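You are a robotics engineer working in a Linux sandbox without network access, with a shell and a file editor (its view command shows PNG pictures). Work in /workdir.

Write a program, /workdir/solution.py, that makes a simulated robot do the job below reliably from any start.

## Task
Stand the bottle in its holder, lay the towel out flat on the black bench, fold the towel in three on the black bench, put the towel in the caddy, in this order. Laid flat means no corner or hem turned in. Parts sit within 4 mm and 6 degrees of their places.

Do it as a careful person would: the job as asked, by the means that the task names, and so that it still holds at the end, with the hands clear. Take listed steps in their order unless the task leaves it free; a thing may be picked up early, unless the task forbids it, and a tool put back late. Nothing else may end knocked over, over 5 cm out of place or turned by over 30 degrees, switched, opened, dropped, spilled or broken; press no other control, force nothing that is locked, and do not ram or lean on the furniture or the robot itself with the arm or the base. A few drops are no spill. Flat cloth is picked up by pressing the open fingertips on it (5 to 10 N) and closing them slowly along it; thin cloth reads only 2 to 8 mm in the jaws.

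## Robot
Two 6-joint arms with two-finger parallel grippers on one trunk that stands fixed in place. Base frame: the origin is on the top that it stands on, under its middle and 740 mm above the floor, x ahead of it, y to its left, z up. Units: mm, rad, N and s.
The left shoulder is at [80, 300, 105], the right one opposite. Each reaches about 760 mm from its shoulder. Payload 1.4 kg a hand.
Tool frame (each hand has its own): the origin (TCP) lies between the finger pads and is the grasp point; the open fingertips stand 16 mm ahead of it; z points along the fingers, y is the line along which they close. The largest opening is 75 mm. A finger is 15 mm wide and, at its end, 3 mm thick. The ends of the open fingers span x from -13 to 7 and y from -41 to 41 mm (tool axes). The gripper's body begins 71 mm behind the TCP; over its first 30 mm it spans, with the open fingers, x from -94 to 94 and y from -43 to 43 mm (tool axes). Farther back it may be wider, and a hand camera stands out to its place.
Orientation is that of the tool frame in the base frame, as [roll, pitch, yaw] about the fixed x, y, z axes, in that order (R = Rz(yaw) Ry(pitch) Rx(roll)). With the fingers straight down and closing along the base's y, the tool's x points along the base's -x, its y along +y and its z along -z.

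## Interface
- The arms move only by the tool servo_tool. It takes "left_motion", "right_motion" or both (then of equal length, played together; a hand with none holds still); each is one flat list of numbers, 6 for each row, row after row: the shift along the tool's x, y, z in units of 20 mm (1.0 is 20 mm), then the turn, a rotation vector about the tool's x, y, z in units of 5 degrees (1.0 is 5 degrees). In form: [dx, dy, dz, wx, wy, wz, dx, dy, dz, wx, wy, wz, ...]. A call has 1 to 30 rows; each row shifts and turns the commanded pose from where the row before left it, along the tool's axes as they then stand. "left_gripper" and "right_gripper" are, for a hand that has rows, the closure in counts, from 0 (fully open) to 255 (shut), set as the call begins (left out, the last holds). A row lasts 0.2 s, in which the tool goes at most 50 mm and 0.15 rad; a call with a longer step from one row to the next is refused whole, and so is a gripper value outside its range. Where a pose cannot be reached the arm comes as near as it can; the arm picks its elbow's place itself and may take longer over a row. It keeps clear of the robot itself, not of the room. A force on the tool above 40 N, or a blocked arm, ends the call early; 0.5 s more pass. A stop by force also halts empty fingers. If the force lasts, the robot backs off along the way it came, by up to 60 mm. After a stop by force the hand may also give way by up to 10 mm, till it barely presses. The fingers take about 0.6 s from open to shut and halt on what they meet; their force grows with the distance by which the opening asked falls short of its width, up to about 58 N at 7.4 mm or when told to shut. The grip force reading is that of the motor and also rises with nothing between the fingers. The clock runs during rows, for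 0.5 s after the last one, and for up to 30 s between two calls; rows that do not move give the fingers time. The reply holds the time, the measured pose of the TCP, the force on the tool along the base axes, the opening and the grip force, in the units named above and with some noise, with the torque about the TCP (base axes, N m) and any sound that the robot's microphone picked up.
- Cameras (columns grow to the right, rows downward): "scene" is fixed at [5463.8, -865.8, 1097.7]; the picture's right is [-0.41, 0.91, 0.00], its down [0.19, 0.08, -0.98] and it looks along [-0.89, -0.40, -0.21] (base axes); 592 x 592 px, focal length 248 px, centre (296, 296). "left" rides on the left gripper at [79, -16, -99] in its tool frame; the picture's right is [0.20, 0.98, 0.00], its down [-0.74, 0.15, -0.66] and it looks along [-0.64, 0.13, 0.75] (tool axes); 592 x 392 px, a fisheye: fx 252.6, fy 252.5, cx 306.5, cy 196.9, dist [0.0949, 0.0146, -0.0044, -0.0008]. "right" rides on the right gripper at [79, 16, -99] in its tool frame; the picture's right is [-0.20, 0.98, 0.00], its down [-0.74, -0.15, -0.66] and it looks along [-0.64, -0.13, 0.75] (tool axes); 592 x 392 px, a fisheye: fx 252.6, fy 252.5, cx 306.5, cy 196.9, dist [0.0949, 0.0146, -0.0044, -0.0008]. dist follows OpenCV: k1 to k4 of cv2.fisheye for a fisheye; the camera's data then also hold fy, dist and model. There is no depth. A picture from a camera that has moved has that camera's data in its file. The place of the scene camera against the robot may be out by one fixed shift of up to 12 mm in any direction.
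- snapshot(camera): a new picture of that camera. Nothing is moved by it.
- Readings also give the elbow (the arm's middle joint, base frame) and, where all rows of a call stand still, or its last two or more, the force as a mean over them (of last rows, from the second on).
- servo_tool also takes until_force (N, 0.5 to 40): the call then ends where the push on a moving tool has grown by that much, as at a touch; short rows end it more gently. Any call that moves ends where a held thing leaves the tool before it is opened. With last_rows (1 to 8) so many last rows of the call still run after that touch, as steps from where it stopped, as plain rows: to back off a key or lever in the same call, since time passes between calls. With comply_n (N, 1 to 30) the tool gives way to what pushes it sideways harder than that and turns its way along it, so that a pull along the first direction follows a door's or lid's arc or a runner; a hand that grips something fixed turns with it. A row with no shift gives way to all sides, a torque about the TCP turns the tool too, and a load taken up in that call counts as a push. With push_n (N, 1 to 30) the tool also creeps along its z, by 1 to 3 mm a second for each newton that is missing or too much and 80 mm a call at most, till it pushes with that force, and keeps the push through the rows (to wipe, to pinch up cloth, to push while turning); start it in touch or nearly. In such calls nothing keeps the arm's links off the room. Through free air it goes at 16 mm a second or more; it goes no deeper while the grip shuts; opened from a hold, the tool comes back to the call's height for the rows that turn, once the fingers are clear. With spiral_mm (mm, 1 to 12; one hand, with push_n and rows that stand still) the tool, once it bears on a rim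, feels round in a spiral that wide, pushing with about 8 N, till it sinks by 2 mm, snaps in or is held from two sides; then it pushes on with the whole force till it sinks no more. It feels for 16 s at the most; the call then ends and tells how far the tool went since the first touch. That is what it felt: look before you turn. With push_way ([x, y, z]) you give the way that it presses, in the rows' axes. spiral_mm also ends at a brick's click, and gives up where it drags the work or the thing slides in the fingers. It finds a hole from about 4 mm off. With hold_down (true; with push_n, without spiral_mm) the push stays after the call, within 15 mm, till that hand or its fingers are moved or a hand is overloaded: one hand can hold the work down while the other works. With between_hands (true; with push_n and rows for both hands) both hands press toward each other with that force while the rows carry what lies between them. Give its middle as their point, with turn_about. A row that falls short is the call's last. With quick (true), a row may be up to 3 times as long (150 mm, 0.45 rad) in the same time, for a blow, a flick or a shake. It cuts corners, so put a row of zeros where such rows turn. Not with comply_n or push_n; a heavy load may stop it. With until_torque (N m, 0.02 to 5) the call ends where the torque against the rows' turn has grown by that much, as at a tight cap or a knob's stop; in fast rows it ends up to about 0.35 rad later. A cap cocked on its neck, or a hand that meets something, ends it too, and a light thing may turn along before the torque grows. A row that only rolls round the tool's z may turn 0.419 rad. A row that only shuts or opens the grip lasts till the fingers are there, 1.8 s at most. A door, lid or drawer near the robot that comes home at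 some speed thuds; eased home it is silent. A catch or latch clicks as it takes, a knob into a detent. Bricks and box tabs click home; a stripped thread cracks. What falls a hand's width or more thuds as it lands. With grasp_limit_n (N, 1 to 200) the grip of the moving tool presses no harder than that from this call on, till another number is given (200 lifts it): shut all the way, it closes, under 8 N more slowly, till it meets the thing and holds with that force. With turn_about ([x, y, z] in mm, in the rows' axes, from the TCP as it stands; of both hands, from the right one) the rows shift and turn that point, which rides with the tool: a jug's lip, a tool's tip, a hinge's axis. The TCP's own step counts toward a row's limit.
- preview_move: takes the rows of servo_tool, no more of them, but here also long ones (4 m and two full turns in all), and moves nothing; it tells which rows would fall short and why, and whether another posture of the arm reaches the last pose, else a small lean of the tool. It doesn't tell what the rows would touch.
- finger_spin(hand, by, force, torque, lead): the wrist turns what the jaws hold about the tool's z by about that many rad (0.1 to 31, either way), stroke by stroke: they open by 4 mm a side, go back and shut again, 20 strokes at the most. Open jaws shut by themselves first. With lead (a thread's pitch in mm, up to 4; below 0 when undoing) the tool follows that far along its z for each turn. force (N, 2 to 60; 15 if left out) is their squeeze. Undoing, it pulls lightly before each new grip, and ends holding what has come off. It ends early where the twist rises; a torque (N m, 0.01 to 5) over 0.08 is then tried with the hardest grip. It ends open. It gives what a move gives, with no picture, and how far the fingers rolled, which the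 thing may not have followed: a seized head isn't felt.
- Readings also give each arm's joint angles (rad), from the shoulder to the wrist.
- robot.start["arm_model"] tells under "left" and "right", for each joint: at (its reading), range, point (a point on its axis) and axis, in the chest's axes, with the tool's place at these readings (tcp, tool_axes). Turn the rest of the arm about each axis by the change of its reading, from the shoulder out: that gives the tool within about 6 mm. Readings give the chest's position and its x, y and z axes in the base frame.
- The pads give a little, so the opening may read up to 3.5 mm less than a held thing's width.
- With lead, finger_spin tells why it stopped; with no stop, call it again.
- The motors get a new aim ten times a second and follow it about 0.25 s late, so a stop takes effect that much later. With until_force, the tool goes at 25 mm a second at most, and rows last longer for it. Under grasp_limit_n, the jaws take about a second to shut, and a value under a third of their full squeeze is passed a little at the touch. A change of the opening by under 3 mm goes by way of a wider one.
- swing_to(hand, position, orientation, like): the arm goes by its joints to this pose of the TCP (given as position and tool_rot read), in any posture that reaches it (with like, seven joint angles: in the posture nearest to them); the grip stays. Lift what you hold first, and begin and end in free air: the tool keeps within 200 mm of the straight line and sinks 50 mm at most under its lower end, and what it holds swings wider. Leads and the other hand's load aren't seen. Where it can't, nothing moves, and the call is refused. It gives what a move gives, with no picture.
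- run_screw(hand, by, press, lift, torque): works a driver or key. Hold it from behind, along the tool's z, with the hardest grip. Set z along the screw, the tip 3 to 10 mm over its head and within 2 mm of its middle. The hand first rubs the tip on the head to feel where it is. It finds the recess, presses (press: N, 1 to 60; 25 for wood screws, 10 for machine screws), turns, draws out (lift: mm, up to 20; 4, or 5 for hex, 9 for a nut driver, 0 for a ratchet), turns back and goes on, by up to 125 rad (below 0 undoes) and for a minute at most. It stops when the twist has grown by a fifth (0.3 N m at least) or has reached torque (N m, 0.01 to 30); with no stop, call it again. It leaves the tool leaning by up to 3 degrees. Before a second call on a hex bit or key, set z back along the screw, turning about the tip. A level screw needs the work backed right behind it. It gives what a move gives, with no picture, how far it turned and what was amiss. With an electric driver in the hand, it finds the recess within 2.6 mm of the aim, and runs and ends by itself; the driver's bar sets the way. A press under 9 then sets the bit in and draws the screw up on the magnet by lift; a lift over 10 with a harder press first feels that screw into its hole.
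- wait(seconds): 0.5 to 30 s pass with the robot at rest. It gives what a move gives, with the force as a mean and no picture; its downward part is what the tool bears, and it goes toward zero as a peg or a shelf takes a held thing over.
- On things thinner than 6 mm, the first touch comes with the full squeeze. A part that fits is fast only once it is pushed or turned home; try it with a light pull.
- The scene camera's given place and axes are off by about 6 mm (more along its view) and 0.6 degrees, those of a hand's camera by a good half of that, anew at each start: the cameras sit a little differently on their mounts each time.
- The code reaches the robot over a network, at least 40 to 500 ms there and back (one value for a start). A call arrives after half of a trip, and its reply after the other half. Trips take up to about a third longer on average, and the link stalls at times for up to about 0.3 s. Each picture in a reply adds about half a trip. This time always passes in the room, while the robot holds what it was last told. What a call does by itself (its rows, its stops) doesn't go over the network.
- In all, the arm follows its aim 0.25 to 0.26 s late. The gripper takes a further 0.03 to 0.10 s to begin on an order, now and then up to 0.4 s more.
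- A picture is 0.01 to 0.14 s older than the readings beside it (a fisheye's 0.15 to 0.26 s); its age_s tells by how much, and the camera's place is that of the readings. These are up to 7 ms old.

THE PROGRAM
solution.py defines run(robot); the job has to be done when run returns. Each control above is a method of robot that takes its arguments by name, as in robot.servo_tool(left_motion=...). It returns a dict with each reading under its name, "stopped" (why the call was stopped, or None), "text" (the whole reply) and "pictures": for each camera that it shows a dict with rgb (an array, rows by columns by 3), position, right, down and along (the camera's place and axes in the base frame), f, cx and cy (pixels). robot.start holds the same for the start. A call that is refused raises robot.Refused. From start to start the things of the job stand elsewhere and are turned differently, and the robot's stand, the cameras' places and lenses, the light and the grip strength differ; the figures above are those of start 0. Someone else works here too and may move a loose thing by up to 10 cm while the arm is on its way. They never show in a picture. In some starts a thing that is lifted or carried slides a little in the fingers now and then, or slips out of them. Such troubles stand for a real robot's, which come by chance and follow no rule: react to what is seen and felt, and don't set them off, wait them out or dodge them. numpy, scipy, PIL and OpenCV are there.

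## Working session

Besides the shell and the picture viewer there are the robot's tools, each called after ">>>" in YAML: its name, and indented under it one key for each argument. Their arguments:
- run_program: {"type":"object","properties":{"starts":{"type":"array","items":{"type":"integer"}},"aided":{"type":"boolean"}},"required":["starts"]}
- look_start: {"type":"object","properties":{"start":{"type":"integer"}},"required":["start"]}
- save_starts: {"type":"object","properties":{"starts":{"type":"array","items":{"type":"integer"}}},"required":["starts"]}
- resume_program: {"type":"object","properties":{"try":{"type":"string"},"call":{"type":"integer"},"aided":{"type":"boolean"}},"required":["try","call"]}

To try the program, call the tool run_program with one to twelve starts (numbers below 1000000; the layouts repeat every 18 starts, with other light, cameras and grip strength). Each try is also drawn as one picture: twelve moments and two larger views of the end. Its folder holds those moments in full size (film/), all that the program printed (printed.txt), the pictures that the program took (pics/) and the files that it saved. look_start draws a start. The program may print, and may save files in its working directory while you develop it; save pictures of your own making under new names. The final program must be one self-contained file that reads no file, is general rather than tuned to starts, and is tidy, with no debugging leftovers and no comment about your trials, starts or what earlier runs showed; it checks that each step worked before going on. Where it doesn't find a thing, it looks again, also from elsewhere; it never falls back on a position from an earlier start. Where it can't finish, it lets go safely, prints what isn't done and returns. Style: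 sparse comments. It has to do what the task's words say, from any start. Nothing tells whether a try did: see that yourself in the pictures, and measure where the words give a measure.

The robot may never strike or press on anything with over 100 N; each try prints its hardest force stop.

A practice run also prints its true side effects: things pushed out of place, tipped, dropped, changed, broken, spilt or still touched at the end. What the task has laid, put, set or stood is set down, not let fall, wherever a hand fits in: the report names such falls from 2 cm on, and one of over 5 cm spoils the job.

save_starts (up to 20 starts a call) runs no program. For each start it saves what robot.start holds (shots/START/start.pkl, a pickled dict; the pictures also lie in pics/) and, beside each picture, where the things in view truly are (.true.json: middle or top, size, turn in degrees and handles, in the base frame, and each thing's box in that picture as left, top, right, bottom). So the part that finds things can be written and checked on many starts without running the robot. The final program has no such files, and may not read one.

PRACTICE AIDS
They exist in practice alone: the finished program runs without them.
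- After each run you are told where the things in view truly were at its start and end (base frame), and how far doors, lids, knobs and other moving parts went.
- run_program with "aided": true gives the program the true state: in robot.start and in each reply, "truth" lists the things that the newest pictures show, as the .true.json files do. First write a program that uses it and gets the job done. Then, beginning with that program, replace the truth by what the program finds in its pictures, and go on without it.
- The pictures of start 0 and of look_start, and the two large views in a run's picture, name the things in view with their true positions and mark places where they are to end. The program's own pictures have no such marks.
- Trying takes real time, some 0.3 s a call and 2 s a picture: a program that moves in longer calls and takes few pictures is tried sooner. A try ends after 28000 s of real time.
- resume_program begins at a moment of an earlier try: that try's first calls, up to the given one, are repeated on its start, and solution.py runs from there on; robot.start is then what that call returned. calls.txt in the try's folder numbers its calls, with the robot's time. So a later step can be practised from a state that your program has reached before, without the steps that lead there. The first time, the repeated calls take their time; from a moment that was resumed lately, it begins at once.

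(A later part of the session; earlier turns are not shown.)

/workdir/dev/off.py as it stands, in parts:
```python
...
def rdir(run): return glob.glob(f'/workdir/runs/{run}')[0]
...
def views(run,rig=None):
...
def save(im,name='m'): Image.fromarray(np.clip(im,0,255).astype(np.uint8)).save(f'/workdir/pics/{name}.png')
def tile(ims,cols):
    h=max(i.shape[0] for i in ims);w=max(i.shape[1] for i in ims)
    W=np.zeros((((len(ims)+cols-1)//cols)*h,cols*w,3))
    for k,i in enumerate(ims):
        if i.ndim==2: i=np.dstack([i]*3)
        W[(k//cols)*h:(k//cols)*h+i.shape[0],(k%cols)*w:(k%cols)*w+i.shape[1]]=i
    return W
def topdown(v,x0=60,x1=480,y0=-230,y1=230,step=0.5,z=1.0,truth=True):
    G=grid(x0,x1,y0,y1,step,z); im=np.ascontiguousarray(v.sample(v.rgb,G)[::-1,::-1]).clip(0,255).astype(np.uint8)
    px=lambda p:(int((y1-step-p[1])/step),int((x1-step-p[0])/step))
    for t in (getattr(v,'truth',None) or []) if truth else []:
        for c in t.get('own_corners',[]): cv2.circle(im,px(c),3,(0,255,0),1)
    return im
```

```bash
cd /workdir/dev; cat p2_towel.py p4_cloth.py t8.py devlib.py
```

```text
# ---------------------------------------------------------------- seeing the towel

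TOWEL = 297.0
PLANE = grid(-80, 680, -480, 480, 1.0, 1.5)


def cells(points):
    return tuple(np.clip(np.round(points[..., :2] - PLANE[0, 0, :2]).astype(int), 0, np.array(PLANE.shape[:2]) - 1).T)


class Towel:
    """The towel's outline on the bench in one picture, anticlockwise in steps of 1 mm."""

    def __init__(self, view):
        smooth = blur(view.rgb, 0.6)
        self.view, shade = view, np.log(view.sample(smooth[..., 0], PLANE) + 5)
        self.seen = view.sample(view.free, PLANE) > 0.5
        self.mask = view.sample(redness(smooth) * view.lens, PLANE) > 0.36
        contours = cv2.findContours(self.mask.astype(np.uint8), cv2.RETR_EXTERNAL, cv2.CHAIN_APPROX_NONE)[0]
        contour = max(contours, key=cv2.contourArea, default=None)
        self.area = 0 if contour is None else cv2.contourArea(contour) / TOWEL ** 2
        self.found = self.area > 0.03
        if self.found:
            self.mask = cv2.drawContours(np.zeros(self.mask.shape, np.uint8), [contour], 0, 1, -1) > 0
            self.centre = PLANE[self.mask][:, :2].mean(0)
            points = gaussian_filter1d(PLANE[contour[:, 0, 1], contour[:, 0, 0], :2], 2, 0, mode="wrap")
            run = np.r_[0, np.cumsum(norm(np.diff(points, axis=0)))]
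            self.outline = np.stack([np.interp(np.arange(0, run[-1]), run, c) for c in points.T], 1)
            self.inside = shrunk(self.mask, 5)
            self.creases = np.hypot(*np.gradient(blur(shade, 1.5))) * self.inside
            self.hidden = ~self.seen[cells(self.outline)]

    def whole(self):
        return self.found and self.area > 0.1 and not self.hidden.any()

    def corners(self):
        """Jutting points as (quality, index, outward direction), best first."""
        def arms(step):
            return [unit(np.roll(self.outline, k, 0) - self.outline) for k in (step, -step)]

        doubt = 0
        for step, ideal, leeway in ((10, 105, 25), (22, 95, 22), (40, 92, 35)):
            back, on = arms(step)
            angle = np.arctan2(on[:, 0] * back[:, 1] - on[:, 1] * back[:, 0], np.sum(on * back, 1)) % (2 * np.pi)
            doubt = doubt + ((angle / DEG - ideal) / leeway) ** 2
        outward = -unit(sum(arms(22)))
        rough = (blur(self.creases, 25) / (blur(self.inside, 25) + 1e-3))[cells(self.outline - outward * 18)]
        sharp = np.where(self.hidden, 0, 1 / (1 + doubt))
        peaks = np.flatnonzero((sharp == maximum_filter1d(sharp, 41, mode="wrap")) & (sharp > 0.06))
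        quality = np.sqrt(sharp) / (1 + (rough / 0.008) ** 2)
        return sorted([(quality[i], i, outward[i]) for i in peaks], key=lambda corner: -corner[0])

    def hems(self):
        """Pairs of corners that may be the ends of one hem, as (quality, corner, next corner), best first."""
        corners, pairs = self.corners(), []
        smoother = self.centre - np.average(PLANE[self.mask][:, :2], 0, self.creases[self.mask] + 1e-3)
        smoother /= max(norm(smoother), 12)
        for a in corners:
            for b in corners:
                length = (b[1] - a[1]) % len(self.outline)
                span = self.outline[b[1]] - self.outline[a[1]]
                if norm(span) > 80 and length < 1.25 * TOWEL and length < len(self.outline) / 2:
                    square = (0.5 - 0.5 * min(unit(span) @ a[2] + 0.4, 1)) * (0.5 + 0.5 * max(unit(span) @ b[2] - 0.4, -1))
                    facing_out = unit(span)[::-1] * [1, -1] @ smoother
                    pairs.append((np.sqrt(a[0] * b[0]) * min(1, square / 0.3) * np.exp(1.2 * facing_out), a, b))
        return sorted(pairs, key=lambda pair: -pair[0])

    def tip_near(self, place, outward, within=35):
        """The outline's farthest point this way round a place, or None if it is no corner."""
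        near = np.flatnonzero(norm(self.outline - place) < within) if self.found else []
        if len(near):
            reach = self.outline[near] @ outward
            top = near[reach > reach.max() - 1.5]
            tip = self.outline[top].mean(0)
            if norm(tip - place) < within - 6 and not self.hidden[top].all():
                return tip
        return None


# ---------------------------------------------------------------- handling cloth

def hover(rig, spots, height, width):
    """Bring the fingertips over these (place, tool axes)."""
    rig.swing({hand: rig.arms[hand].solve(eased(rig.arms[hand], (at(p, height), R))) for hand, (p, R) in spots.items()},
              {hand: width for hand in spots}, still=1)


def press(rig, spots, newtons, strokes=None):
    """Set the fingertips on the bench at these (place, tool axes), then draw them along it by the strokes."""
    rig.move({hand: [(at(p, 18), R)] for hand, (p, R) in spots.items()}, 20, still=1)
    aims = {hand: p + np.clip(p - rig.pose(hand)[0][:2], -8, 8) for hand, (p, R) in spots.items()}
    down = rig.plan({hand: [(at(aims[hand], -1), R)] for hand, (_, R) in spots.items()}, 10)
    along = down and rig.plan({hand: [(at(aims[hand] + (strokes or {}).get(hand, 0), -1), R)]
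                               for hand, (_, R) in spots.items()}, 6, {hand: down[hand][-1] for hand in spots})
    if not along:
        raise Trouble("a place on the towel is out of reach")
    rig.play({hand: down[hand] + [rig.arms[hand].pushing(q, -UP * newtons) for q in down[hand][-1:] + along[hand]]
              for hand in spots}, still=1)


def lift_off(rig, hands, height=45, width=None):
    """Take the push off without sliding, and rise."""
    poses = {hand: rig.pose(hand) for hand in hands}
    rig.move({hand: [raised(pose, 4), eased(rig.arms[hand], (at(pose[0], height), pose[1]))]
              for hand, pose in poses.items()}, 20)


def see_towel(rig, site):
    best = None
    for view in look_round(rig, [OVER_MIDDLE], (site.helper, site.main)):
        towel = Towel(view)
        if towel.whole():
            site.views = [view]
            return towel
        best = towel if best is None or towel.area > best.area else best
    if best.area < 0.1:
        raise Trouble("the towel is not to be seen on the bench")
    return best


def finger_axes(arm, place, closing, swerves=(0, 20, -20, 45, -45)):
    """Tool axes for work at this place of the bench that close about along a direction, or None."""
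    radial, out = heading(place - arm.base), norm(place - arm.base)
    for lean in (0, 8, 15):
        for swerve in swerves:
            yaw = radial + wrapped(heading(closing) + (90 + swerve) * DEG - radial, np.pi)
            R = facing(yaw, lean * DEG)
            q = arm.solve((at(place, 18), R), margin=0.06)
            if q is not None and out > 165 + lean and arm.mast_gap(q) > 8:
                return R
    return None


def holding(rig, hand):
    return rig.width(hand) > 0.55


def pinch(rig, spots):
    press(rig, spots, 7)
    rig.grip({hand: 0 for hand in spots}, 8, grasp_limit_n=200)
    note("pinched", [rig.width(hand) for hand in spots])


def take_corner(rig, hand, place, outward, within=35):
    arm = rig.arms[hand]
    R = finger_axes(arm, place - outward * 12, outward)
    if R is None:
        raise Trouble("a corner of the towel is out of reach")
    hover(rig, {hand: (place - outward * 12, R)}, 75, 40)
    for _ in range(2):
        tip = Towel(rig.look(hand)).tip_near(place, outward, within)
        if tip is None:
            raise Trouble("the towel's corner is not where it was")
        note("corner", hand, place, tip)
        pinch(rig, {hand: (tip - outward * 12, R)})
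        lift_off(rig, [hand], 25)
        if holding(rig, hand):
            return tip
        rig.move({hand: [eased(arm, (at(tip - outward * 12, 75), R))]}, widths={hand: 40}, still=2)
        place = tip
    raise Trouble("the fingers did not pick up the towel")


def pair(x, y, half, z, lean=0.0, toe=0.0):
    """Both hands' poses along a hem that runs across the bench."""
    return {hand: (np.array([x, y + SIDE[hand] * half, z]), turn([0, -lean * DEG, 0]) @ facing(SIDE[hand] * toe * DEG))
            for hand in HANDS}


def move_pair(rig, poses, pace=30, still=0):
    rig.move({hand: [eased(rig.arms[hand], pose[hand]) for pose in poses] for hand in HANDS}, pace, still=still)
    if not all(holding(rig, hand) for hand in HANDS):
        raise Trouble("the towel slipped out of the fingers")


def take_hem(rig, site, towel):
    """Pinch the two ends of a hem; the first is drawn aside to make room for the other hand."""
    options = []
    for quality, *ends in towel.hems()[:6]:
        ends = sorted(((towel.outline[i], outward) for _, i, outward in ends), key=lambda end: -end[0][1])
        ends = dict(zip(HANDS, ends))
        if all(finger_axes(rig.arms[hand], p - d * 12, d) is not None for hand, (p, d) in ends.items()):
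            options.append(ends)
    if not options:
        raise Trouble("no hem of the towel is within reach")
    ends = options[0]
    aside = {hand: np.array([np.clip(ends[hand][0][0], 215, 340), ends[other(hand)][0][1] + SIDE[hand] * 235])
             for hand in HANDS}
    first = min(HANDS, key=lambda hand: SIDE[hand] * aside[hand][1])
    second = other(first)
    note("hem", ends, first)
    tip = take_corner(rig, first, *ends[first])
    aside[first][1] = SIDE[first] * max(SIDE[first] * aside[first][1], SIDE[first] * tip[1] - 12)
    rig.move({first: [eased(rig.arms[first], (at(aside[first], 30), facing(0)))]}, 20)
    tw(rig, 'drawn')
    take_corner(rig, second, *ends[second], 50)


def spread(rig, site, towel):
    """Hang the towel taut from one hem and lay it down, trailing toward the robot."""
    take_hem(rig, site, towel)
    x = np.clip(np.mean([rig.pose(hand)[0][0] for hand in HANDS]), 230, 330)
    move_pair(rig, [pair(x, 0, 112, 60)], 20, still=1)
    for half in (126, 138, 150):
        move_pair(rig, [pair(x, 0, half, 60)], 10, still=2)
        reached = (rig.pose("left")[0][1] - rig.pose("right")[0][1]) / 2
        note("stretch", half, round(reached, 1), rig.force("left"), rig.force("right"))
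        if reached < half - 7:
            break
    half, near = reached + 4, min(site.front - TOWEL - 12, 160) + 14
    tw(rig, 'taut')
    move_pair(rig, [pair(x + 60, 0, half, 180, 25), pair(near + 320, 0, half, 335, 52)], still=2)
    tw(rig, 'hanging'); mark(rig)
    move_pair(rig, [pair(near + 250, 0, half, 235, 35), pair(near + 120, 0, half, 95, 8, TOE / 2),
                    pair(near + 35, 0, half, 22, 0, TOE), pair(near, 0, half, 10, 0, TOE)], 24, still=1)
    tw(rig, 'laid'); mark(rig)
    rig.grip({hand: 30 for hand in HANDS})
    lift_off(rig, HANDS, 60)
TOE=25
def go(rig):
    site=rig.site=Site(rig); mark(rig,'surveyed')
    stand_bottle(rig,site); mark(rig,'bottle')
    T=see_towel(rig,site); mark(rig,'seen')
    spread(rig,site,T)
    T=see_towel(rig,site); tw(rig,'after')


import pickle, time, os, traceback, gzip
np.set_printoptions(precision=1,suppress=True,linewidth=170)
RIG=[]
def note(*a):
    print(f'#{RIG[0].robot.n()} t={RIG[0].now["clock"]}',*a,file=open('notes.txt','a'))
class Spy:
    def __init__(s,robot,offset=0):
        s._r=robot; s.start=robot.start; s.Refused=robot.Refused; s.log=[('start',{},robot.start)]; s.offset=offset
    def n(s): return len(s.log)-1+s.offset
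    def __getattr__(s,name):
        def f(**kw):
            t=time.time(); r=getattr(s._r,name)(**kw); r['_real']=time.time()-t; r['_sent']=dict(RIG[0].sent) if RIG else None; s.log.append((name,kw,r))
            if r.get('stopped'): note('   [stopped]',r['stopped'])
            for l in r.get('text','').split('\n') if name!='preview_move' else ():
                if 'out of reach' in l: note('   [short]',l)
            return r
        return f
def thing(rig,name,key='centre'):
    for _,_,r in rig.robot.log[::-1]:
        for t in r.get('truth') or []:
            if name in t['name'] and key in t: return t
def show(rig,h,tag=''):
    p,R=rig.pose(h); print(f'#{rig.robot.n()} t={rig.now["clock"]} {tag} {h} tip',p,'z',(R[:,2]*100),'F',rig.force(h),'w',rig.width(h),rig.now[h+'_gripper_force'])
def tw(rig,tag=''):
    t=thing(rig,'towel')
    if t: note(tag,'TOWEL',np.array(t['own_corners']).astype(int).tolist(),'open',t['lies_open'],'top',t['top_z'])
    return t
class _P(pickle.Pickler):
    def persistent_id(s,o):
        if isinstance(o,Spy): return 'SPY'
        if isinstance(o,type) and globals().get(o.__name__) is o: return o.__name__
        if isinstance(o,np.ndarray) and o.shape==GRAIN.shape[:2]: return 'NONE'
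def _load(path,spy):
    class U(pickle.Unpickler):
        def persistent_load(s,k): return spy if k=='SPY' else None if k=='NONE' else globals()[k]
    rig=U(open(path,'rb')).load()
    if 'aim' in rig.__dict__:
        aim=rig.__dict__.pop('aim'); rig.sent={h:aim[h]-(rig.arms[h].error(aim[h])-rig.arms[h].errors[:6]) for h in HANDS}
    for v in (rig.calibration.views if rig.calibration else [])+list(getattr(getattr(rig,'site',None),'views',[])):
        if 'rgb' in v.__dict__: v.raw=v.__dict__.pop('rgb')
    old=not hasattr(rig.arms['left'],'tint')
    for a in rig.arms.values() if old else (): a.tint=np.ones(3,np.float32)
    if rig.calibration:
        rig.calibration.grains=[bench_grain(v) for v in rig.calibration.views]
        if old: balance(rig)
    return rig
def mark(rig,tag=''):
    note('MARK',tag)
    _P(open(f'state_{rig.robot.n()}.pkl','wb'),4).dump(rig)
def run(robot):
    if 'RESUME' in globals():
        spy=Spy(robot,RESUME[1]); rig=_load(f'/workdir/runs/{RESUME[0]}/state_{RESUME[1]}.pkl',spy)
        if 'left_position' in robot.start: rig.now=robot.start
    else: spy=Spy(robot); rig=Rig(spy)
    RIG.append(rig)
    try: go(rig)
    except Trouble as t: print('TROUBLE',t); note(traceback.format_exc())
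    except Exception: print(traceback.format_exc()[-600:])
    finally:
        pickle.dump(spy.log,open('log.pkl','wb')); mark(rig,'end')
        note('real time in calls',round(sum(r.get('_real',0) for _,_,r in spy.log)))
```

```bash
cd /workdir/dev; cat p2_sight.py p3_bottle.py
```

```text
# ---------------------------------------------------------------- finding the hard things

BOTTLE_RADIUS, CAP_HEIGHT = 21.0, 99.0
RIM, FLOOR, HOLDER_INNER, HOLDER_OUTER = 42.0, 4.0, 23.0, 27.0
CADDY_HALF, HOLDER_PLACE, DIVIDER, BAY = np.array([173.5, 108.5]), np.array([40.0, 80.0]), 48.0, -30.0


def channels(rgb):
    return np.moveaxis(np.asarray(rgb, np.float32), -1, 0)


def blueness(rgb):
    r, g, b = channels(rgb)
    return (b - r) / (b + 25)


def orangeness(rgb):
    r, g, b = channels(rgb)
    return np.minimum(r - b, 2.6 * np.minimum(g - b, r - g)) / (r + 20)


def redness(rgb):
    r, g, b = channels(rgb)
    return (r - np.maximum(g, b) - 0.5 * abs(g - b)) / (r + 15)


def blobs(mask, least):
    """The (column, row) pixels of each connected patch."""
    count, labels, stats, _ = cv2.connectedComponentsWithStats(mask.astype(np.uint8))
    return [np.argwhere(labels == k)[:, ::-1] for k in range(1, count) if stats[k, cv2.CC_STAT_AREA] >= least]


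def solid_angle(view, pixels):
    ray = view.local_ray(pixels)
    return norm(np.cross(view.local_ray(pixels + [1, 0]) - ray, view.local_ray(pixels + [0, 1]) - ray)).sum()


def on_bench(point):
    return -200 < point[0] < 700 and abs(point[1]) < 850


def best_fit(score, start, spread, rounds=12, count=300):
    """Random search that narrows down, from coarse to fine edges. Gives the values and their score."""
    rng = np.random.default_rng(0)
    mean, scatter = np.array(start, float), np.diag(np.square(spread) + 1e-9)
    for blunt in np.geomspace(3, 0.8, rounds):
        tries = mean + rng.standard_normal((count, len(mean))) @ np.linalg.cholesky(scatter).T
        top = tries[np.argsort(score(tries, blunt))[-count // 12:]]
        mean, scatter = top.mean(0), 0.7 * np.cov(top.T) + 0.3 * scatter
    return mean, score(mean[None], 1.5)[0]


class Bottle:
    """The bottle's foot and axis, fitted to its edges in one picture."""

    # Edge points as (height, radius, angle from the side facing the camera, the way into the blue).
    RINGS = np.array([(z, r, a * DEG, into) for z, r, into in ((62.5, 21, 1), (69.3, 21, -1), (92, 11.3, 1), (0.7, 19, 0))
                      for a in range(-48, 49, 12)])
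    FLANKS = np.array([(z, r, side, into) for side in (-1, 1) for r, into, heights in
                       ((21, 0, range(6, 50, 5)), (11.3, 1, range(94, 105, 2))) for z in heights])

    def __init__(self, view, foot, axis, freedom):
        """freedom: rows of (shift of the foot, change of the axis) along which the guess may be out."""
        self.view, self.guess, self.freedom = view, np.r_[foot, axis], np.array(freedom, float)
        smooth = blur(view.rgb, 0.7)
        self.image = np.dstack([np.log(smooth + 8), np.clip(blueness(smooth), 0.1, 0.5) / 0.4])
        values, self.strength = best_fit(self.score, np.zeros(len(freedom)), np.ones(len(freedom)))
        pose = self.guess + values @ self.freedom
        self.foot, self.axis = pose[:3], unit(pose[3:])

    def edges(self, poses, blunt):
        foot, axis = poses[:, None, :3], unit(poses[:, None, 3:])
        side = np.cross(axis, self.view.eye - foot)
        front, graze = np.cross(unit(side), axis), np.arccos(np.minimum(self.FLANKS[:, 1] / norm(side), 1))
        spec = np.vstack([self.RINGS, self.FLANKS])
        angle = np.hstack([np.tile(self.RINGS[:, 2], (len(poses), 1)), self.FLANKS[:, 2] * graze])[..., None]
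        out = front * np.cos(angle) + unit(side) * np.sin(angle)
        points = foot + axis * spec[:, :1] + out * spec[:, 1:2]
        ring = (np.arange(len(spec)) < len(self.RINGS))[:, None]
        inward = np.where(ring, axis * np.where(spec[:, 3:] < 0, -1, 1), -out) * blunt
        return points + inward, points - inward, spec[:, 3] != 0

    def score(self, values, blunt):
        inside, outside, blue = self.edges(self.guess + values @ self.freedom, blunt)
        step = self.view.sample(self.image, inside) - self.view.sample(self.image, outside)
        fits = np.where(blue, step[..., 3], 0.7 * np.tanh(norm(step[..., :3]) * 1.5))
        return fits.mean(1) - 0.002 * np.sum(values ** 2, 1)


def caps(view):
    """Rays to blue patches that could be the bottle's cap, with their distance judged by size."""
    mask = (blueness(blur(view.rgb, 0.7)) > 0.4) & view.lens
    found = []
    for pixels in blobs(grown(shrunk(mask, 1), 1), 25):
        spread = np.linalg.eigvalsh(np.cov(pixels.T))
        if spread[1] < 4 * spread[0] and len(pixels) > 0.85 * 4 * np.pi * np.sqrt(spread.prod()):
            found.append((unit(view.ray(pixels).mean(0)), np.sqrt(420 / solid_angle(view, pixels))))
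    return found


def cap_at(view, ray, distance, height):
    """The point of the ray that suits both the cap's size and its height, or None."""
    gains = np.array([ray[2] / 4, 8 / distance])
    aims = np.array([(height - view.eye[2]) / 4, 8])
    reach = gains @ aims / (gains @ gains)
    cap = view.eye + ray * reach
    return cap if on_bench(cap) and norm(gains * reach - aims) < 3 else None


def standing_bottle(view, floor=0.0, expected=None):
    places = [cap_at(view, ray, distance, floor + CAP_HEIGHT) for ray, distance in caps(view)] + [expected]
    found = [Bottle(view, at(p, floor), UP, np.eye(6)[:3] * [[5], [5], [1]]) for p in places if p is not None]
    least = 0.19 if expected is None else 0.33
    return max((b for b in found if b.strength > least), key=lambda b: b.strength, default=None)


def consensus(sightings, within):
    """The weighted middle of the largest cluster of (place, weight), or None."""
    if not sightings:
        return None
    places, weights = (np.array(column) for column in zip(*sightings))
    close = norm(places[:, None] - places) < within
    best = close[np.argmax(close.sum(1) + weights / weights.sum())]
    return np.average(places[best], 0, weights[best])


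def trust(view, point):
    sight = point - view.eye
    return (sight[2] / (sight @ sight)) ** 2


def holder_in(view):
    """The middle of the holder's rim in one picture, or None."""
    smooth = blur(view.rgb, 0.6)
    orange = np.clip((orangeness(smooth) - 0.15) / 0.45, 0, 1)
    angles = np.arange(0, 360, 8) * DEG
    out = np.stack([np.cos(angles), np.sin(angles), 0 * angles], -1)

    def score(centres, blunt):
        beyond = unit(centres[0, :2] - view.eye[:2]) @ out[:, :2].T
        ways = np.vstack([out[beyond > -0.3], -out[beyond < -0.2]])
        edge = centres[:, None] + np.vstack([out[beyond > -0.3] * HOLDER_OUTER, out[beyond < -0.2] * HOLDER_INNER])
        step = view.sample(orange, edge - ways * blunt) - view.sample(orange, edge + ways * blunt)
        return step.mean(1) - 0.002 * (centres[:, 2] - RIM) ** 2

    found = [(None, 0.25)]
    for pixels in blobs(grown((orange > 0.7) & view.lens, 1), 40):
        points = view.ground(pixels, RIM)[:, :2]
        ahead = unit(points.mean(0) - view.eye[:2])
        across = np.array([-ahead[1], ahead[0]])
        middle = ahead * (np.max(points @ ahead) - HOLDER_OUTER) + across * np.mean(points @ across)
        if on_bench(middle) and 40 < np.ptp(points @ across) < 75:
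            found.append(best_fit(score, at(middle, RIM), [5, 5, 1.5]))
    return max(found, key=lambda fit: fit[1])[0]


def find_bottle(views):
    bottles = [bottle for bottle in map(standing_bottle, views) if bottle]
    return consensus([(b.foot[:2], trust(b.view, b.foot)) for b in bottles], 20)


def find_holder(views):
    rims = [(holder_in(view), view) for view in views]
    return consensus([(rim[:2], trust(view, rim)) for rim, view in rims if rim is not None], 15)


def towel_points(views):
    plane = grid(-60, 640, -420, 421, 4.0, 8.0)
    seen = sum(view.sample(view.free, plane) for view in views)
    red = sum(view.sample(view.free & (redness(view.rgb) > 0.33), plane) for view in views)
    return plane[red > 0.5 * seen + 0.1][:, :2]


class Caddy:
    """The caddy's pose, from the bright top edges of its walls."""

    def __init__(self, views, holder):
        plane = grid(holder[0] - 330, holder[0] + 330, holder[1] - 330, holder[1] + 330, 1.0, RIM - 2)
        ridges, weights = np.zeros(plane.shape[:2]), np.zeros(plane.shape[:2])
        for view in views:
            level = np.log(view.sample(view.rgb.mean(2), plane) + 10)
            seen = shrunk(view.sample(view.free, plane) > 0.99, 5)
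            ridges += np.clip(blur(level, 1.5) - blur(level, 5), -0.1, 0.1) * seen
            weights += seen
        ridges = (ridges / np.maximum(weights, 1)).astype(np.float32)
        t = np.linspace(-1, 1, 60)[:, None]
        walls = np.vstack([t * [CADDY_HALF[0], 0] + [0, y] for y in (-CADDY_HALF[1], DIVIDER, CADDY_HALF[1])]
                          + [t * [0, CADDY_HALF[1]] + [x, 0] for x in (-CADDY_HALF[0], CADDY_HALF[0])])

        def best(yaws, shifts):
            fits = []
            for yaw in yaws:
                R = turn(UP * yaw)[:2, :2]
                cells = (walls - HOLDER_PLACE) @ R.T + shifts[:, None] + 330
                scores = cv2.remap(ridges, cells[..., ::-1].astype(np.float32), None, cv2.INTER_LINEAR).mean(1)
                fits.append((scores.max(), yaw, holder + shifts[scores.argmax()] - R @ HOLDER_PLACE))
            return max(fits, key=lambda fit: fit[0])

        yaw = best(np.arange(0, 360, 1.5) * DEG, grid(-9, 10, -9, 10, 3)[..., :2].reshape(-1, 2))[1]
        self.strength, self.yaw, self.centre = best(yaw + np.arange(-2, 2.1, 0.25) * DEG,
                                                    grid(-10, 11, -10, 11, 1)[..., :2].reshape(-1, 2))
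        self.holder = holder
        self.bay = self.centre + BAY * way(self.yaw + np.pi / 2)


def bench_front(views):
    """How far ahead the black bench reaches."""
    strip = grid(250, 760, -220, 220, 2.0)
    off, seen = np.zeros(len(strip)), np.zeros(len(strip))
    for view in views:
        colours = view.sample(view.rgb, strip)
        shown = (view.sample(view.free, strip) > 0.99) & (redness(colours) < 0.25)
        if shown[:60].sum() > 500:
            level = np.median(colours[:60][shown[:60]].mean(1))
            off += np.sum(shown & (colours.mean(2) > 1.45 * level), 1)
            seen += shown.sum(1)
    beyond = np.convolve(off > 0.6 * seen, np.ones(7), "same") >= 4
    return strip[np.argmax(beyond) if beyond.any() else -1, 0, 0]


# ---------------------------------------------------------------- the work place

class Site:
    """What is known of the bench: its front edge, the holder, and which hand serves the caddy."""

    def __init__(self, rig):
        self.views = survey(rig)
        self.front = bench_front(self.views)
        self.holder = find_holder(self.views)
        if self.holder is None:
            self.find_holder(rig)
        self.main, self.helper = HANDS if self.holder[1] > 0 else HANDS[::-1]

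    def find_holder(self, rig):
        for view in look_round(rig, (OVER_SIDE, OVER_MIDDLE)):
            holder = holder_in(view)
            if holder is not None:
                self.holder = holder[:2]
                return view
        raise Trouble("the holder is not to be seen")


def other(hand):
    return HANDS[1 - HANDS.index(hand)]


def look_from(rig, hand, posture):
    if rig.pose(other(hand))[0][1] * SIDE[hand] > -330 or min(rig.pose(h)[0][2] for h in HANDS) < 200:
        rig.swing({other(hand): ASIDE, hand: PARKED})
    rig.swing({hand: posture}, {hand: 0}, still=2)
    return rig.look(hand)


def look_round(rig, postures, hands=HANDS):
    """Views from these postures, then from others near them."""
    for shift in (0, 0.4, -0.4):
        for posture in postures:
            for hand in hands:
                yield look_from(rig, hand, posture + [shift, 0, 0, 0, 0, 0])
    rig.swing({hand: ASIDE for hand in HANDS})


def backed(pose, distance):
    return pose[0] - pose[1][:, 2] * distance, pose[1]


def raised(pose, height):
    return pose[0] + UP * height, pose[1]


def eased(arm, pose):
    """The pose, leant away from the arm's base as far as the wrist needs."""
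    hinge = np.cross(unit(at(pose[0][:2] - arm.base, 0)), UP)
    for lean in range(0, 80, 3):
        leant = pose[0], turn(hinge * lean * DEG) @ pose[1]
        if arm.solve(leant, margin=0.08) is not None:
            return leant
    raise Trouble("a place is out of reach")


def circling(arm, a, b):
    """Poses from a to b that keep to an arc round the arm's base."""
    ra, rb = a[0][:2] - arm.base, b[0][:2] - arm.base
    sweep = heading(rb) - heading(ra)
    back = turn(-UP * sweep)
    level = at(arm.base, 0) + back @ (b[0] - at(arm.base, 0)), back @ b[1]
    poses = []
    for t in np.linspace(0, 1, int(abs(sweep) / 0.25) + 2)[1:]:
        (point, R), on = between(a, level, t), turn(UP * sweep * t)
        poses.append((at(arm.base, 0) + on @ (point - at(arm.base, 0)), on @ R))
    return poses


# ---------------------------------------------------------------- the bottle

GRIP_HEIGHT, CARRY_HEIGHT = 65.0, 74.0


def bottle_grip(foot, yaw, lean):
    R = facing(yaw, lean)
    return foot + UP * GRIP_HEIGHT + R @ TIP, R


def choose_grip(rig, hand, foot, room):
    """A (yaw, lean) from which this hand can take the standing bottle, or None."""
    arm, options = rig.arms[hand], []
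    for lean in (30, 20):
        for swerve in range(-75, 76, 15):
            grip = heading(foot[:2] - arm.base) + swerve * DEG, lean * DEG
            pose = bottle_grip(foot, *grip)
            joints = [arm.solve(p) for p in (backed(pose, 100), pose, raised(pose, CARRY_HEIGHT))]
            if all(q is not None for q in joints):
                gap = min(map(arm.mast_gap, joints))
                if gap > room:
                    options.append((abs(swerve) + 3 * abs(lean - 30) + 3 * max(0, 50 - gap), grip, joints))
    for _, grip, joints in sorted(options, key=lambda option: option[0])[:12]:
        if rig.clear({hand: rig.arcs({hand: joints[0]}, 80)[hand] + joints[1:]}):
            return grip
    return None


class Held:
    """The bottle in a hand; foot and axis are in the tool's axes, from the fingertips."""

    def __init__(self, rig, hand, foot, axis):
        self.rig, self.hand = rig, hand
        tip, R = rig.pose(hand)
        self.foot, self.axis = R.T @ (foot - tip), R.T @ axis

    def check(self):
        """Measure how the bottle sits in the fingers now."""
        if not 34 < self.rig.width(self.hand) < 46:
            raise Trouble("the bottle is not in the fingers")
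        view = self.rig.look(self.hand)
        tip, R = self.rig.pose(self.hand)
        axis, side = R @ self.axis, R[:, 1]
        ahead, still = np.cross(side, axis), np.zeros(3)
        for doubt in (1, 2.5):
            bottle = Bottle(view, tip + R @ self.foot, axis,
                            [np.r_[ahead * 4 * doubt, still], np.r_[axis * 5 * doubt, still], np.r_[side * 2, still],
                             np.r_[-ahead * 6.5, ahead * 0.1] * doubt, np.r_[-side * 1.3, side * 0.02]])
            if bottle.strength > 0.42:
                self.foot, self.axis = R.T @ (bottle.foot - tip), R.T @ bottle.axis
                return view
        raise Trouble("the bottle is not seen in the fingers")

    def where(self):
        tip, R = self.rig.pose(self.hand)
        return tip + R @ self.foot

    def pose(self, foot, yaw=None):
        """The hand's pose that has the bottle upright with its foot there."""
        R = self.rig.pose(self.hand)[1]
        R = turn(np.cross(R @ self.axis, UP) / np.sinc(np.arccos(min(1, R[2] @ self.axis)) / np.pi)) @ R
        if yaw is not None:
            R = turn(UP * wrapped(yaw + np.pi / 2 - heading(R[:, 1]))) @ R
        return foot - R @ self.foot, R

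    def carry(self, place):
        rig, hand, arm = self.rig, self.hand, self.rig.arms[self.hand]
        rig.anchor([hand])
        lifted = eased(arm, self.pose(at(self.where(), CARRY_HEIGHT)))
        over = eased(arm, self.pose(at(place, CARRY_HEIGHT), heading(place - arm.base)))
        rig.move({hand: [lifted]}, 20)
        rig.settle({hand: lifted}, 8)
        rig.move({hand: circling(arm, lifted, over)}, still=1)
        return self.check()

    def lower(self, place, heights):
        for height in heights:
            self.rig.move({self.hand: [self.pose(at(place, height))]}, 10, still=1, exact=True)

    def release(self):
        rig, hand = self.rig, self.hand
        rig.grip({hand: 66})
        away = backed(rig.pose(hand), 100)
        rig.move({hand: [backed(rig.pose(hand), 30), eased(rig.arms[hand], away)]}, 20, still=1)
        rig.grip({hand: OPENING}, 2)
        return rig.look(hand)


def take_bottle(rig, hand, foot, grip):
    """Close in on the bottle, looking at it on the way. Gives None if it has gone elsewhere."""
    rig.swing({hand: rig.arms[hand].solve(backed(bottle_grip(foot, *grip), 100))}, {hand: OPENING}, still=2)
    for distance, allowed in ((45, 15), (20, 8)):
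        bottle = standing_bottle(rig.look(hand), foot[2], foot)
        if bottle is None or norm(bottle.foot[:2] - foot[:2]) > allowed:
            rig.move({hand: [backed(bottle_grip(foot, *grip), 100)]})
            return None, bottle
        foot = at(bottle.foot, foot[2])
        rig.move({hand: [backed(bottle_grip(foot, *grip), distance)]}, 20, still=1, exact=distance < 45)
    pose = bottle_grip(foot, *grip)
    rig.move({hand: [pose]}, 10, still=1, exact=True)
    rig.settle({hand: pose}, 3)
    rig.grip({hand: 0}, 6, grasp_limit_n=35)
    held = Held(rig, hand, foot, UP)
    held.check()
    return held, bottle


def free_spot(rig, site, near, hands):
    """A bare place on the bench that these hands reach."""
    spots = grid(140, site.front - 70, -340, 341, 10.0).reshape(-1, 3)[:, :2]
    reach = np.array([norm(spots - rig.arms[hand].base) for hand in hands])
    cloth = towel_points(site.views)
    gap = norm(spots[:, None] - cloth[::max(1, len(cloth) // 500)]).min(1) if len(cloth) else np.full(len(spots), 99.0)
    fine = (reach.min(0) > 250) & (reach.max(0) < 530) & (norm(spots) > 230) & (gap > 45)
    if not fine.any():
        raise Trouble("there is no free place on the bench")
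    cost = norm(spots - near[:2]) + 0.5 * reach.max(0) + 8 * np.maximum(0, 90 - gap)
    return spots[fine][np.argmin(cost[fine])]


def set_down(held, place):
    held.carry(place)
    held.lower(place, (25, 8, -1))
    for _ in range(2):
        if held.where()[2] > 2:
            held.lower(place, [-2])
    return standing_bottle(held.release(), 0, place)


def insert(rig, site, held):
    for _ in range(4):
        holder = holder_in(held.carry(site.holder))
        if holder is None:
            raise Trouble("the holder is not where it was")
        moved, site.holder = norm(holder[:2] - site.holder), holder[:2]
        if moved > 15:
            continue
        rim = holder[2]
        held.lower(holder, (rim + 16, rim + 6))
        rig.settle({held.hand: held.pose(at(holder, rim + 4))}, 2)
        held.lower(holder, (rim - 14, rim - RIM + FLOOR - 2))
        if held.where()[2] < rim - 20:
            held.lower(holder, [rim - RIM + FLOOR - 2])
            held.check()
        if held.where()[2] < rim - RIM + FLOOR + 5:
            return standing_bottle(held.release(), FLOOR, holder)
    raise Trouble("the bottle does not go into the holder")


def locate_bottle(rig, site):
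    site.views = []
    for view in look_round(rig, (OVER_MIDDLE, OVER_SIDE), (site.main, site.helper)):
        site.views.append(view)
        holder, bottle = holder_in(view), standing_bottle(view)
        if holder is not None:
            site.holder = holder[:2]
        if bottle is not None:
            return bottle.foot[:2]
    raise Trouble("the bottle is not to be seen")


def stand_bottle(rig, site):
    place = find_bottle(site.views)
    for _ in range(10):
        held = None
        try:
            if place is None:
                place = locate_bottle(rig, site)
            if norm(place - site.holder) < 8:
                return
            foot = at(place, 0)
            for hand, room in ((site.main, 35), (site.helper, 5), (site.main, 5)):
                rig.swing({hand: PARKED if rig.pose(hand)[0][2] > 200 else rig.aim(hand), other(hand): ASIDE})
                grip = choose_grip(rig, hand, foot, room)
                if grip:
                    break
            else:
                raise Trouble("the bottle is out of reach")
            note("grip", hand, np.array(grip) / DEG, foot)
            held, seen = take_bottle(rig, hand, foot, grip)
            if held and hand == site.main:
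                seen = insert(rig, site, held)
            elif held:
                seen = set_down(held, free_spot(rig, site, place, HANDS))
            place = None if seen is None else seen.foot[:2]
            note("seen", place, site.holder)
        except Trouble as trouble:
            print("bottle:", trouble)
            place = None
            let_go(rig, site, held)
    raise Trouble("the bottle is not in its holder")


def let_go(rig, site, held=None):
    """Put down what the hands hold and lift them clear."""
    if held and 34 < rig.width(held.hand) < 46:
        try:
            set_down(held, free_spot(rig, site, held.where(), [held.hand]))
        except Trouble as trouble:
            print("letting go:", trouble)
    rig.grip({hand: OPENING for hand in HANDS})
    for hand in HANDS:
        pose = rig.pose(hand)
        if pose[0][2] < 130:
            rig.move({hand: [eased(rig.arms[hand], (at(pose[0], 140), pose[1]))]}, 20)
    rig.swing({hand: ASIDE for hand in HANDS})
```

```bash
cd /workdir/dev; cat exp.py off.py td.py nt.sh last.sh s1.py mk.sh; ls /workdir /workdir/runs | head -120; df -h /workdir | tail -1; du -sh /workdir/runs
```

```text
def pinch0(rig,poses,opening=40,newtons=7,rows=8):
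    paths=rig.plan({h:[(at(p,-1),R)] for h,(p,R) in poses.items()},15)
    for h in paths: paths[h]+= [rig.arms[h].pushing(paths[h][-1],-UP*newtons)]
    rig.play(paths,still=2)
    for h in poses: show(rig,h,'pressed')
    rig.send({h:[[0]*6]*rows for h in poses},{h:0 for h in poses})
    for h in poses: show(rig,h,'shut')
def hover0(rig,poses,z=70,opening=40):
    rig.swing({h:rig.arms[h].solve((at(p,z),R)) for h,(p,R) in poses.items()},{h:opening for h in poses},still=1)
def both(x,half,z,lean,y=0,toe=0):
    return {h:[(np.array([x,y+SIDE[h]*half,z],float),facing(-SIDE[h]*toe*DEG,lean*DEG))] for h in HANDS}
def chain(*rs): return {h:sum([r[h] for r in rs],[]) for h in rs[0]}
def top(rig,h='left'):
    o=[x for x in HANDS if x!=h][0]
    rig.swing({h:OVER_MIDDLE,o:PARKED},{h:75,o:75},still=2); rig.look(h); tw(rig,'top')
def preview(rig,routes):
    kw={}
    for h,route in routes.items():
        poses=[rig.arms[h].reported(rig.sent[h])]
        for p,R in route: poses.append((p-R@TIP,R))
        kw[h+'_motion']=np.ravel([np.r_[Ra.T@(b-a)/20,turn_of(Ra.T@Rb)/(5*DEG)] for (a,Ra),(b,Rb) in zip(poses,poses[1:])]).tolist()
    return rig.robot._r.preview_move(**kw)
def drag(rig,poses,shifts,newtons=3):
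    paths=rig.plan({h:[(at(p,0),R)] for h,(p,R) in poses.items()},15)
    ends={h:paths[h][-1] for h in paths}
    slide=rig.plan({h:[(at(np.array(p)+shifts[h],0),R)] for h,(p,R) in poses.items()},6,ends)
    for h in paths: paths[h]+= [rig.arms[h].pushing(q,-UP*newtons) for q in [ends[h]]*2+slide[h]]
    rig.play(paths,still=2)
    for h in poses: show(rig,h,'dragged')
    rig.move({h:[(at(rig.pose(h)[0],50),R)] for h,(p,R) in poses.items()})
def corners0(rig): return np.array(thing(rig,'towel')['own_corners'])
def redness0(rgb):
    r,g,b=np.moveaxis(rgb.astype(np.float32),2,0)
    return (r-np.maximum(g,b)-0.5*abs(g-b))/(r+15)
def outline(v,z=1.0):
    G=grid(-60,620,-450,450,1.0,z)
    m=(v.sample(redness(v.rgb),G)>0.33)&(v.sample(v.lens,G)>0.5)
    cs=cv2.findContours(m.astype(np.uint8),cv2.RETR_EXTERNAL,cv2.CHAIN_APPROX_NONE)[0]
    c=max(cs,key=cv2.contourArea)[:,0]; return G[c[:,1],c[:,0],:2]
def quad(v):
    c=outline(v); return {k:c[np.argmax(c@d)] for k,d in dict(nl=(-1,1),nr=(-1,-1),fl=(1,1),fr=(1,-1)).items()}
def top(rig,h='right'):
    o=[x for x in HANDS if x!=h][0]
    rig.swing({h:PARKED,o:PARKED},{h:75,o:75}); rig.swing({h:OVER_MIDDLE},still=2); v=rig.look(h); tw(rig,'top'); q=quad(v); print(q); rig.swing({h:PARKED}); return q
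def Ry(d): return turn([0,d*DEG,0])
def fold0(rig,P,x1,theta,opening=36,height=75,zend=10,pull=0):
    hover(rig,P,50,opening)
    for h in HANDS: rig.look(h)
    pinch(rig,P); rig.look('left'); tw(rig,'pinched')
    routes={}
    for h,(p,R) in P.items():
        routes[h]=[]
        for t in np.linspace(0,1,9)[1:]:
            a=t*np.pi; x=p[0]+(x1-p[0])*(1-np.cos(a))/2; z=height*np.sin(a)**0.8+zend*t if t<1 else zend
            routes[h].append((np.array([x,p[1]+SIDE[h]*pull,z]),Ry(theta*max(0,2*t-1))@R))
    rig.move(routes,pace=20,still=2); mark(rig)
    for h in HANDS: show(rig,h,'over'); rig.look(h)
    tw(rig,'over')
    rig.send({h:[[0]*6]*3 for h in HANDS},{h:16 for h in HANDS})
    rig.move({h:[(r[-1][0]-r[-1][1][:,2]*25,r[-1][1]),(r[-1][0]-r[-1][1][:,2]*25+UP*40,P[h][1])] for h,r in routes.items()},pace=15)
    for h in HANDS: rig.look(h)
    tw(rig,'released')
def eased0(rig,h,p,R):
    out=unit(at(p[:2]-rig.arms[h].base,0)); ax=np.cross(out,UP)
    for l in range(0,80,3):
        S=turn(ax*l*DEG)@R
        if rig.arms[h].solve((p,S),margin=0.08) is not None: return (p,S)
    print('no way',p)
import pickle,sys,glob,os,json
from PIL import Image
exec(open('/workdir/dev/p1_core.py').read())
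for _f in sorted(glob.glob('/workdir/dev/p[2-9]_*.py')): exec(open(_f).read())
exec(open('/workdir/dev/devlib.py').read())
def rdir(run): return glob.glob(f'/workdir/runs/{run}')[0]
def load(run,call=None):
    d=rdir(run); call=call or max(int(f.split('_')[-1][:-4]) for f in glob.glob(d+'/state_*.pkl'))
    return _load(f'{d}/state_{call}.pkl',None)
def log(run): return pickle.load(open(rdir(run)+'/log.pkl','rb'))
def views(run,rig=None):
    rig=rig or load(run); L=log(run); out=[]; now=L[0][2]
    for i,(n,k,r) in enumerate(L):
        if n=='snapshot':
            h=k['camera']
            if h in HANDS and h+'_joint angles' in now:
                v=View(r['pictures'][h],h,rig.arms[h],np.array(now[h+'_joint angles'])[JOINTS],now[h+'_gripper_width']); v.truth=r.get('truth'); v.i=i; v.width=now[h+'_gripper_width']; out.append(v)
        elif 'left_position' in r: now=r
    return out
def save(im,name='m'): Image.fromarray(np.clip(im,0,255).astype(np.uint8)).save(f'/workdir/pics/{name}.png')
def tile(ims,cols):
    h=max(i.shape[0] for i in ims);w=max(i.shape[1] for i in ims)
    W=np.zeros((((len(ims)+cols-1)//cols)*h,cols*w,3))
    for k,i in enumerate(ims):
        if i.ndim==2: i=np.dstack([i]*3)
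        W[(k//cols)*h:(k//cols)*h+i.shape[0],(k%cols)*w:(k%cols)*w+i.shape[1]]=i
    return W
def topdown(v,x0=60,x1=480,y0=-230,y1=230,step=0.5,z=1.0,truth=True):
    G=grid(x0,x1,y0,y1,step,z); im=np.ascontiguousarray(v.sample(v.rgb,G)[::-1,::-1]).clip(0,255).astype(np.uint8)
    px=lambda p:(int((y1-step-p[1])/step),int((x1-step-p[0])/step))
    for t in (getattr(v,'truth',None) or []) if truth else []:
        for c in t.get('own_corners',[]): cv2.circle(im,px(c),3,(0,255,0),1)
    return im
from off import *
ims=[]
for a in sys.argv[1:]:
    run,_,idx=a.partition(':'); V=views(run+'*' if len(run)==3 else run)
    for i in (idx.split(',') if idx else ['-1']): ims.append(topdown(V[int(i)],step=0.7 if len(sys.argv)<4 else 0.9,truth=False))
save(tile(ims,min(3,len(ims))))
# nt.sh RUN "starts" pattern
for s in $2; do echo "== $s"; grep -E "$3" /workdir/runs/$1_start$s/notes.txt | sed 's/array//g; s/np.float64//g; s/  */ /g' | cut -c1-${4:-200}; done
# last.sh N COLS SCALE [run]
cd /workdir; r=${4:-$(ls runs | sort | tail -1)}; python3 dev/mont.py $2 $3 $(ls runs/$r/pics/*.png | grep -v scene | tail -$1); echo $r
from off import *
ims=[]
for s in (1,2,3,5,8,9,10):
    v=views(f'033_start{s}')[-1]; T=[t for t in v.truth if t['name']=='towel'][0]; c=T['centre']
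    im=topdown(v,c[0]-180,c[0]+140,c[1]-180,c[1]+180,0.9); tip=v.arm.pose(v.q)[0]
    cv2.circle(im,(int((c[1]+180-tip[1])/0.9),int((c[0]+140-tip[0])/0.9)),4,(255,255,0),1)
    ims.append(np.clip(im*1.3,0,255))
for s in (0,6,7):
    v=views(f'033_start{s}')[-1]; ims.append(np.clip(1.3*topdown(v,90,470,-210,210,1.07),0,255))
save(tile(ims,4))
cd /workdir/dev; cat p[1-9]_*.py devlib.py "$@" > ../solution.py; python3 -m py_compile ../solution.py; date
/workdir:
__pycache__
dev
pics
runs
shots
solution.py
start0

/workdir/runs:
002_start1
003_start4
004_start4
005_start0
005_start4
006_start4
007_start0
007_start1
007_start10
007_start11
007_start2
007_start3
007_start4
007_start5
007_start6
007_start7
007_start8
007_start9
008_start11
009_start11
010_start11
011_start11
012_start11
013_start11
014_start11
015_start11
016_start11
017_start11
018_start11
019_start11
020_start11
021_start11
022_start11
023_start11
024_start11
025_start11
026_start11
027_start11
028_start11
029_start11
030_start0
030_start1
030_start2
030_start4
030_start7
030_start8
031_start1
031_start11
031_start2
031_start3
031_start4
031_start6
031_start7
031_start8
032_start11
033_start0
033_start1
033_start10
033_start2
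033_start3
033_start5
033_start6
033_start7
033_start8
033_start9
/dev/vda        252G  4.6G   77G   6% /
2.9G	/workdir/runs
```

View /workdir/pics/m.png

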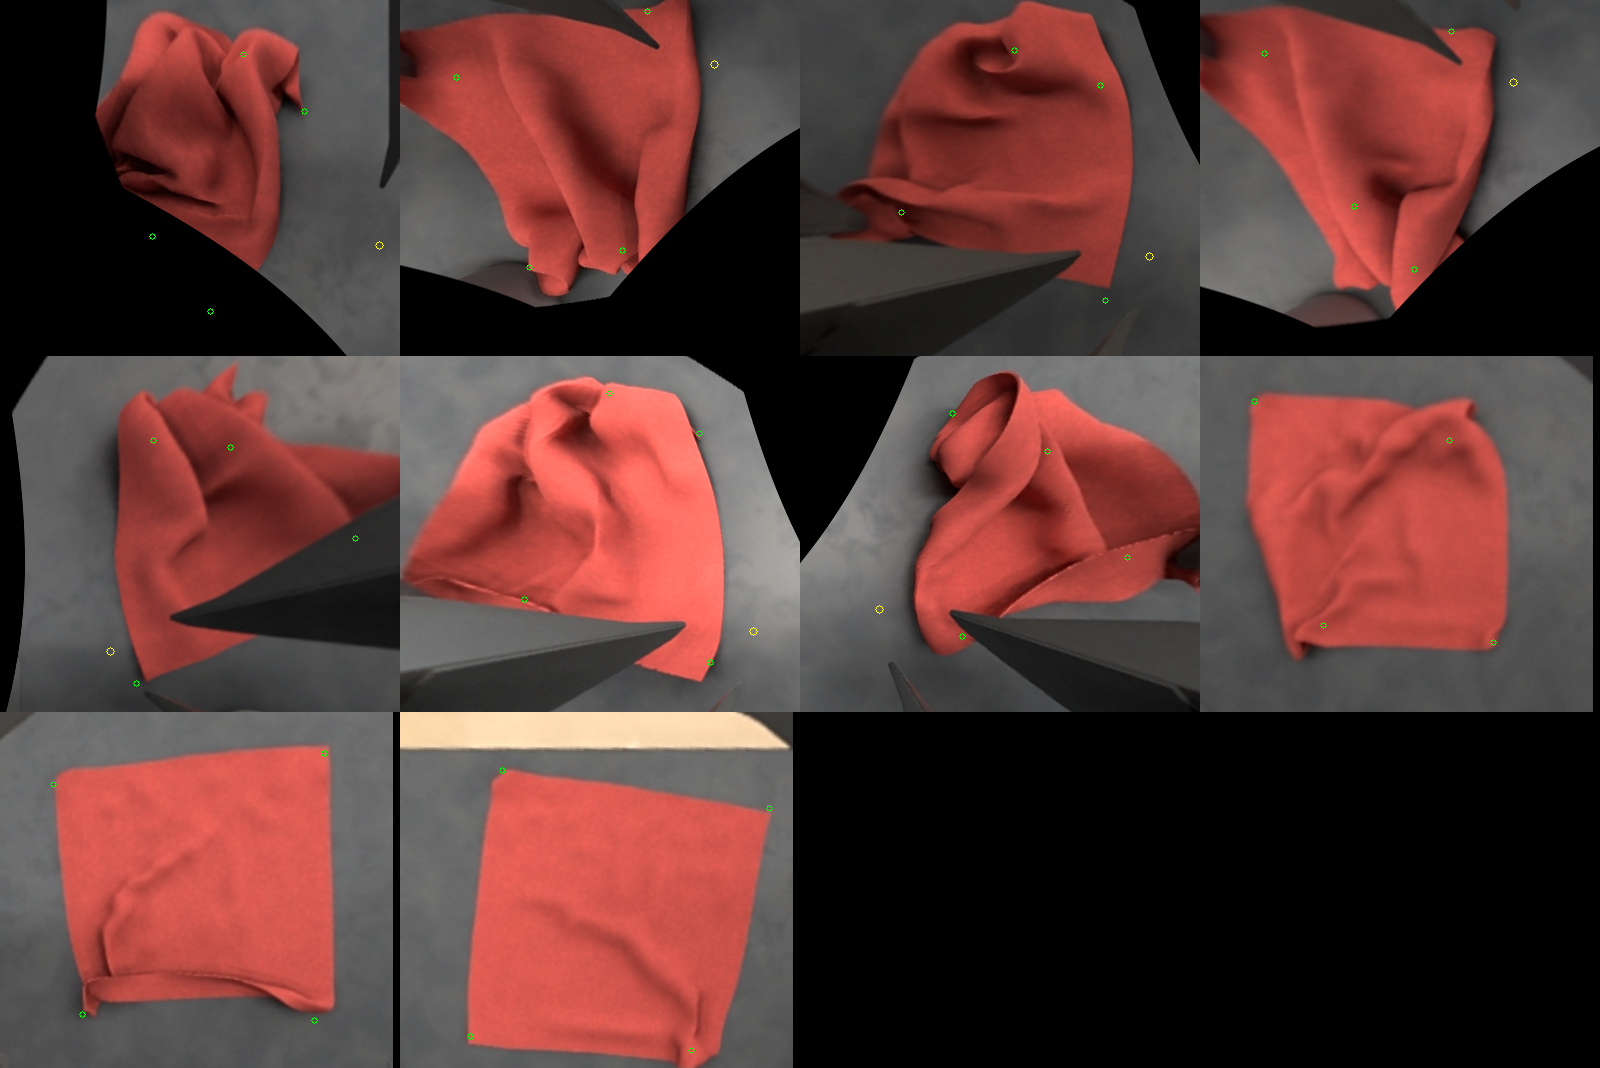

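```bash
cd /workdir/dev; cat > s2.py <<'EOF'
from off import *
ims=[]
for s in (0,1,2,3,5,6,7,8,9,10):
    run=f'033_start{s}'
    n=[l for l in open(rdir(run)+'/notes.txt') if 'MARK seen' in l][0]; call=int(n.split()[0][1:])
    v=[v for v in views(run) if v.i<=call][-1]; T=[t for t in v.truth if t['name']=='towel'][0]; c=T['centre']
    im=topdown(v,c[0]-150,c[0]+150,c[1]-170,c[1]+170,0.9)
    im=np.clip(im*1.3,0,255).astype(np.uint8); cv2.putText(im,f'{s} {np.round(c)}',(5,15),0,0.5,(255,255,255))
    ims.append(im)
print(T)
save(tile(ims,4))
EOF
python3 s2.py; cp ../pics/m.png ../pics/starts.png
```

```text
{'name': 'towel', 'centre': [262.0, 47.0, 19.0], 'corners': [[359.0, 85.0, 35.0], [159.0, 121.0, 1.0], [157.0, -60.0, 1.0], [322.0, 1.0, 1.0]], 'top_z': 63.0, 'own_corners': [[283.0, 6.0, 5.0], [338.0, 62.0, 1.0], [159.0, 78.0, 1.0], [157.0, -60.0, 1.0]], 'lies_open': 0.33}
```

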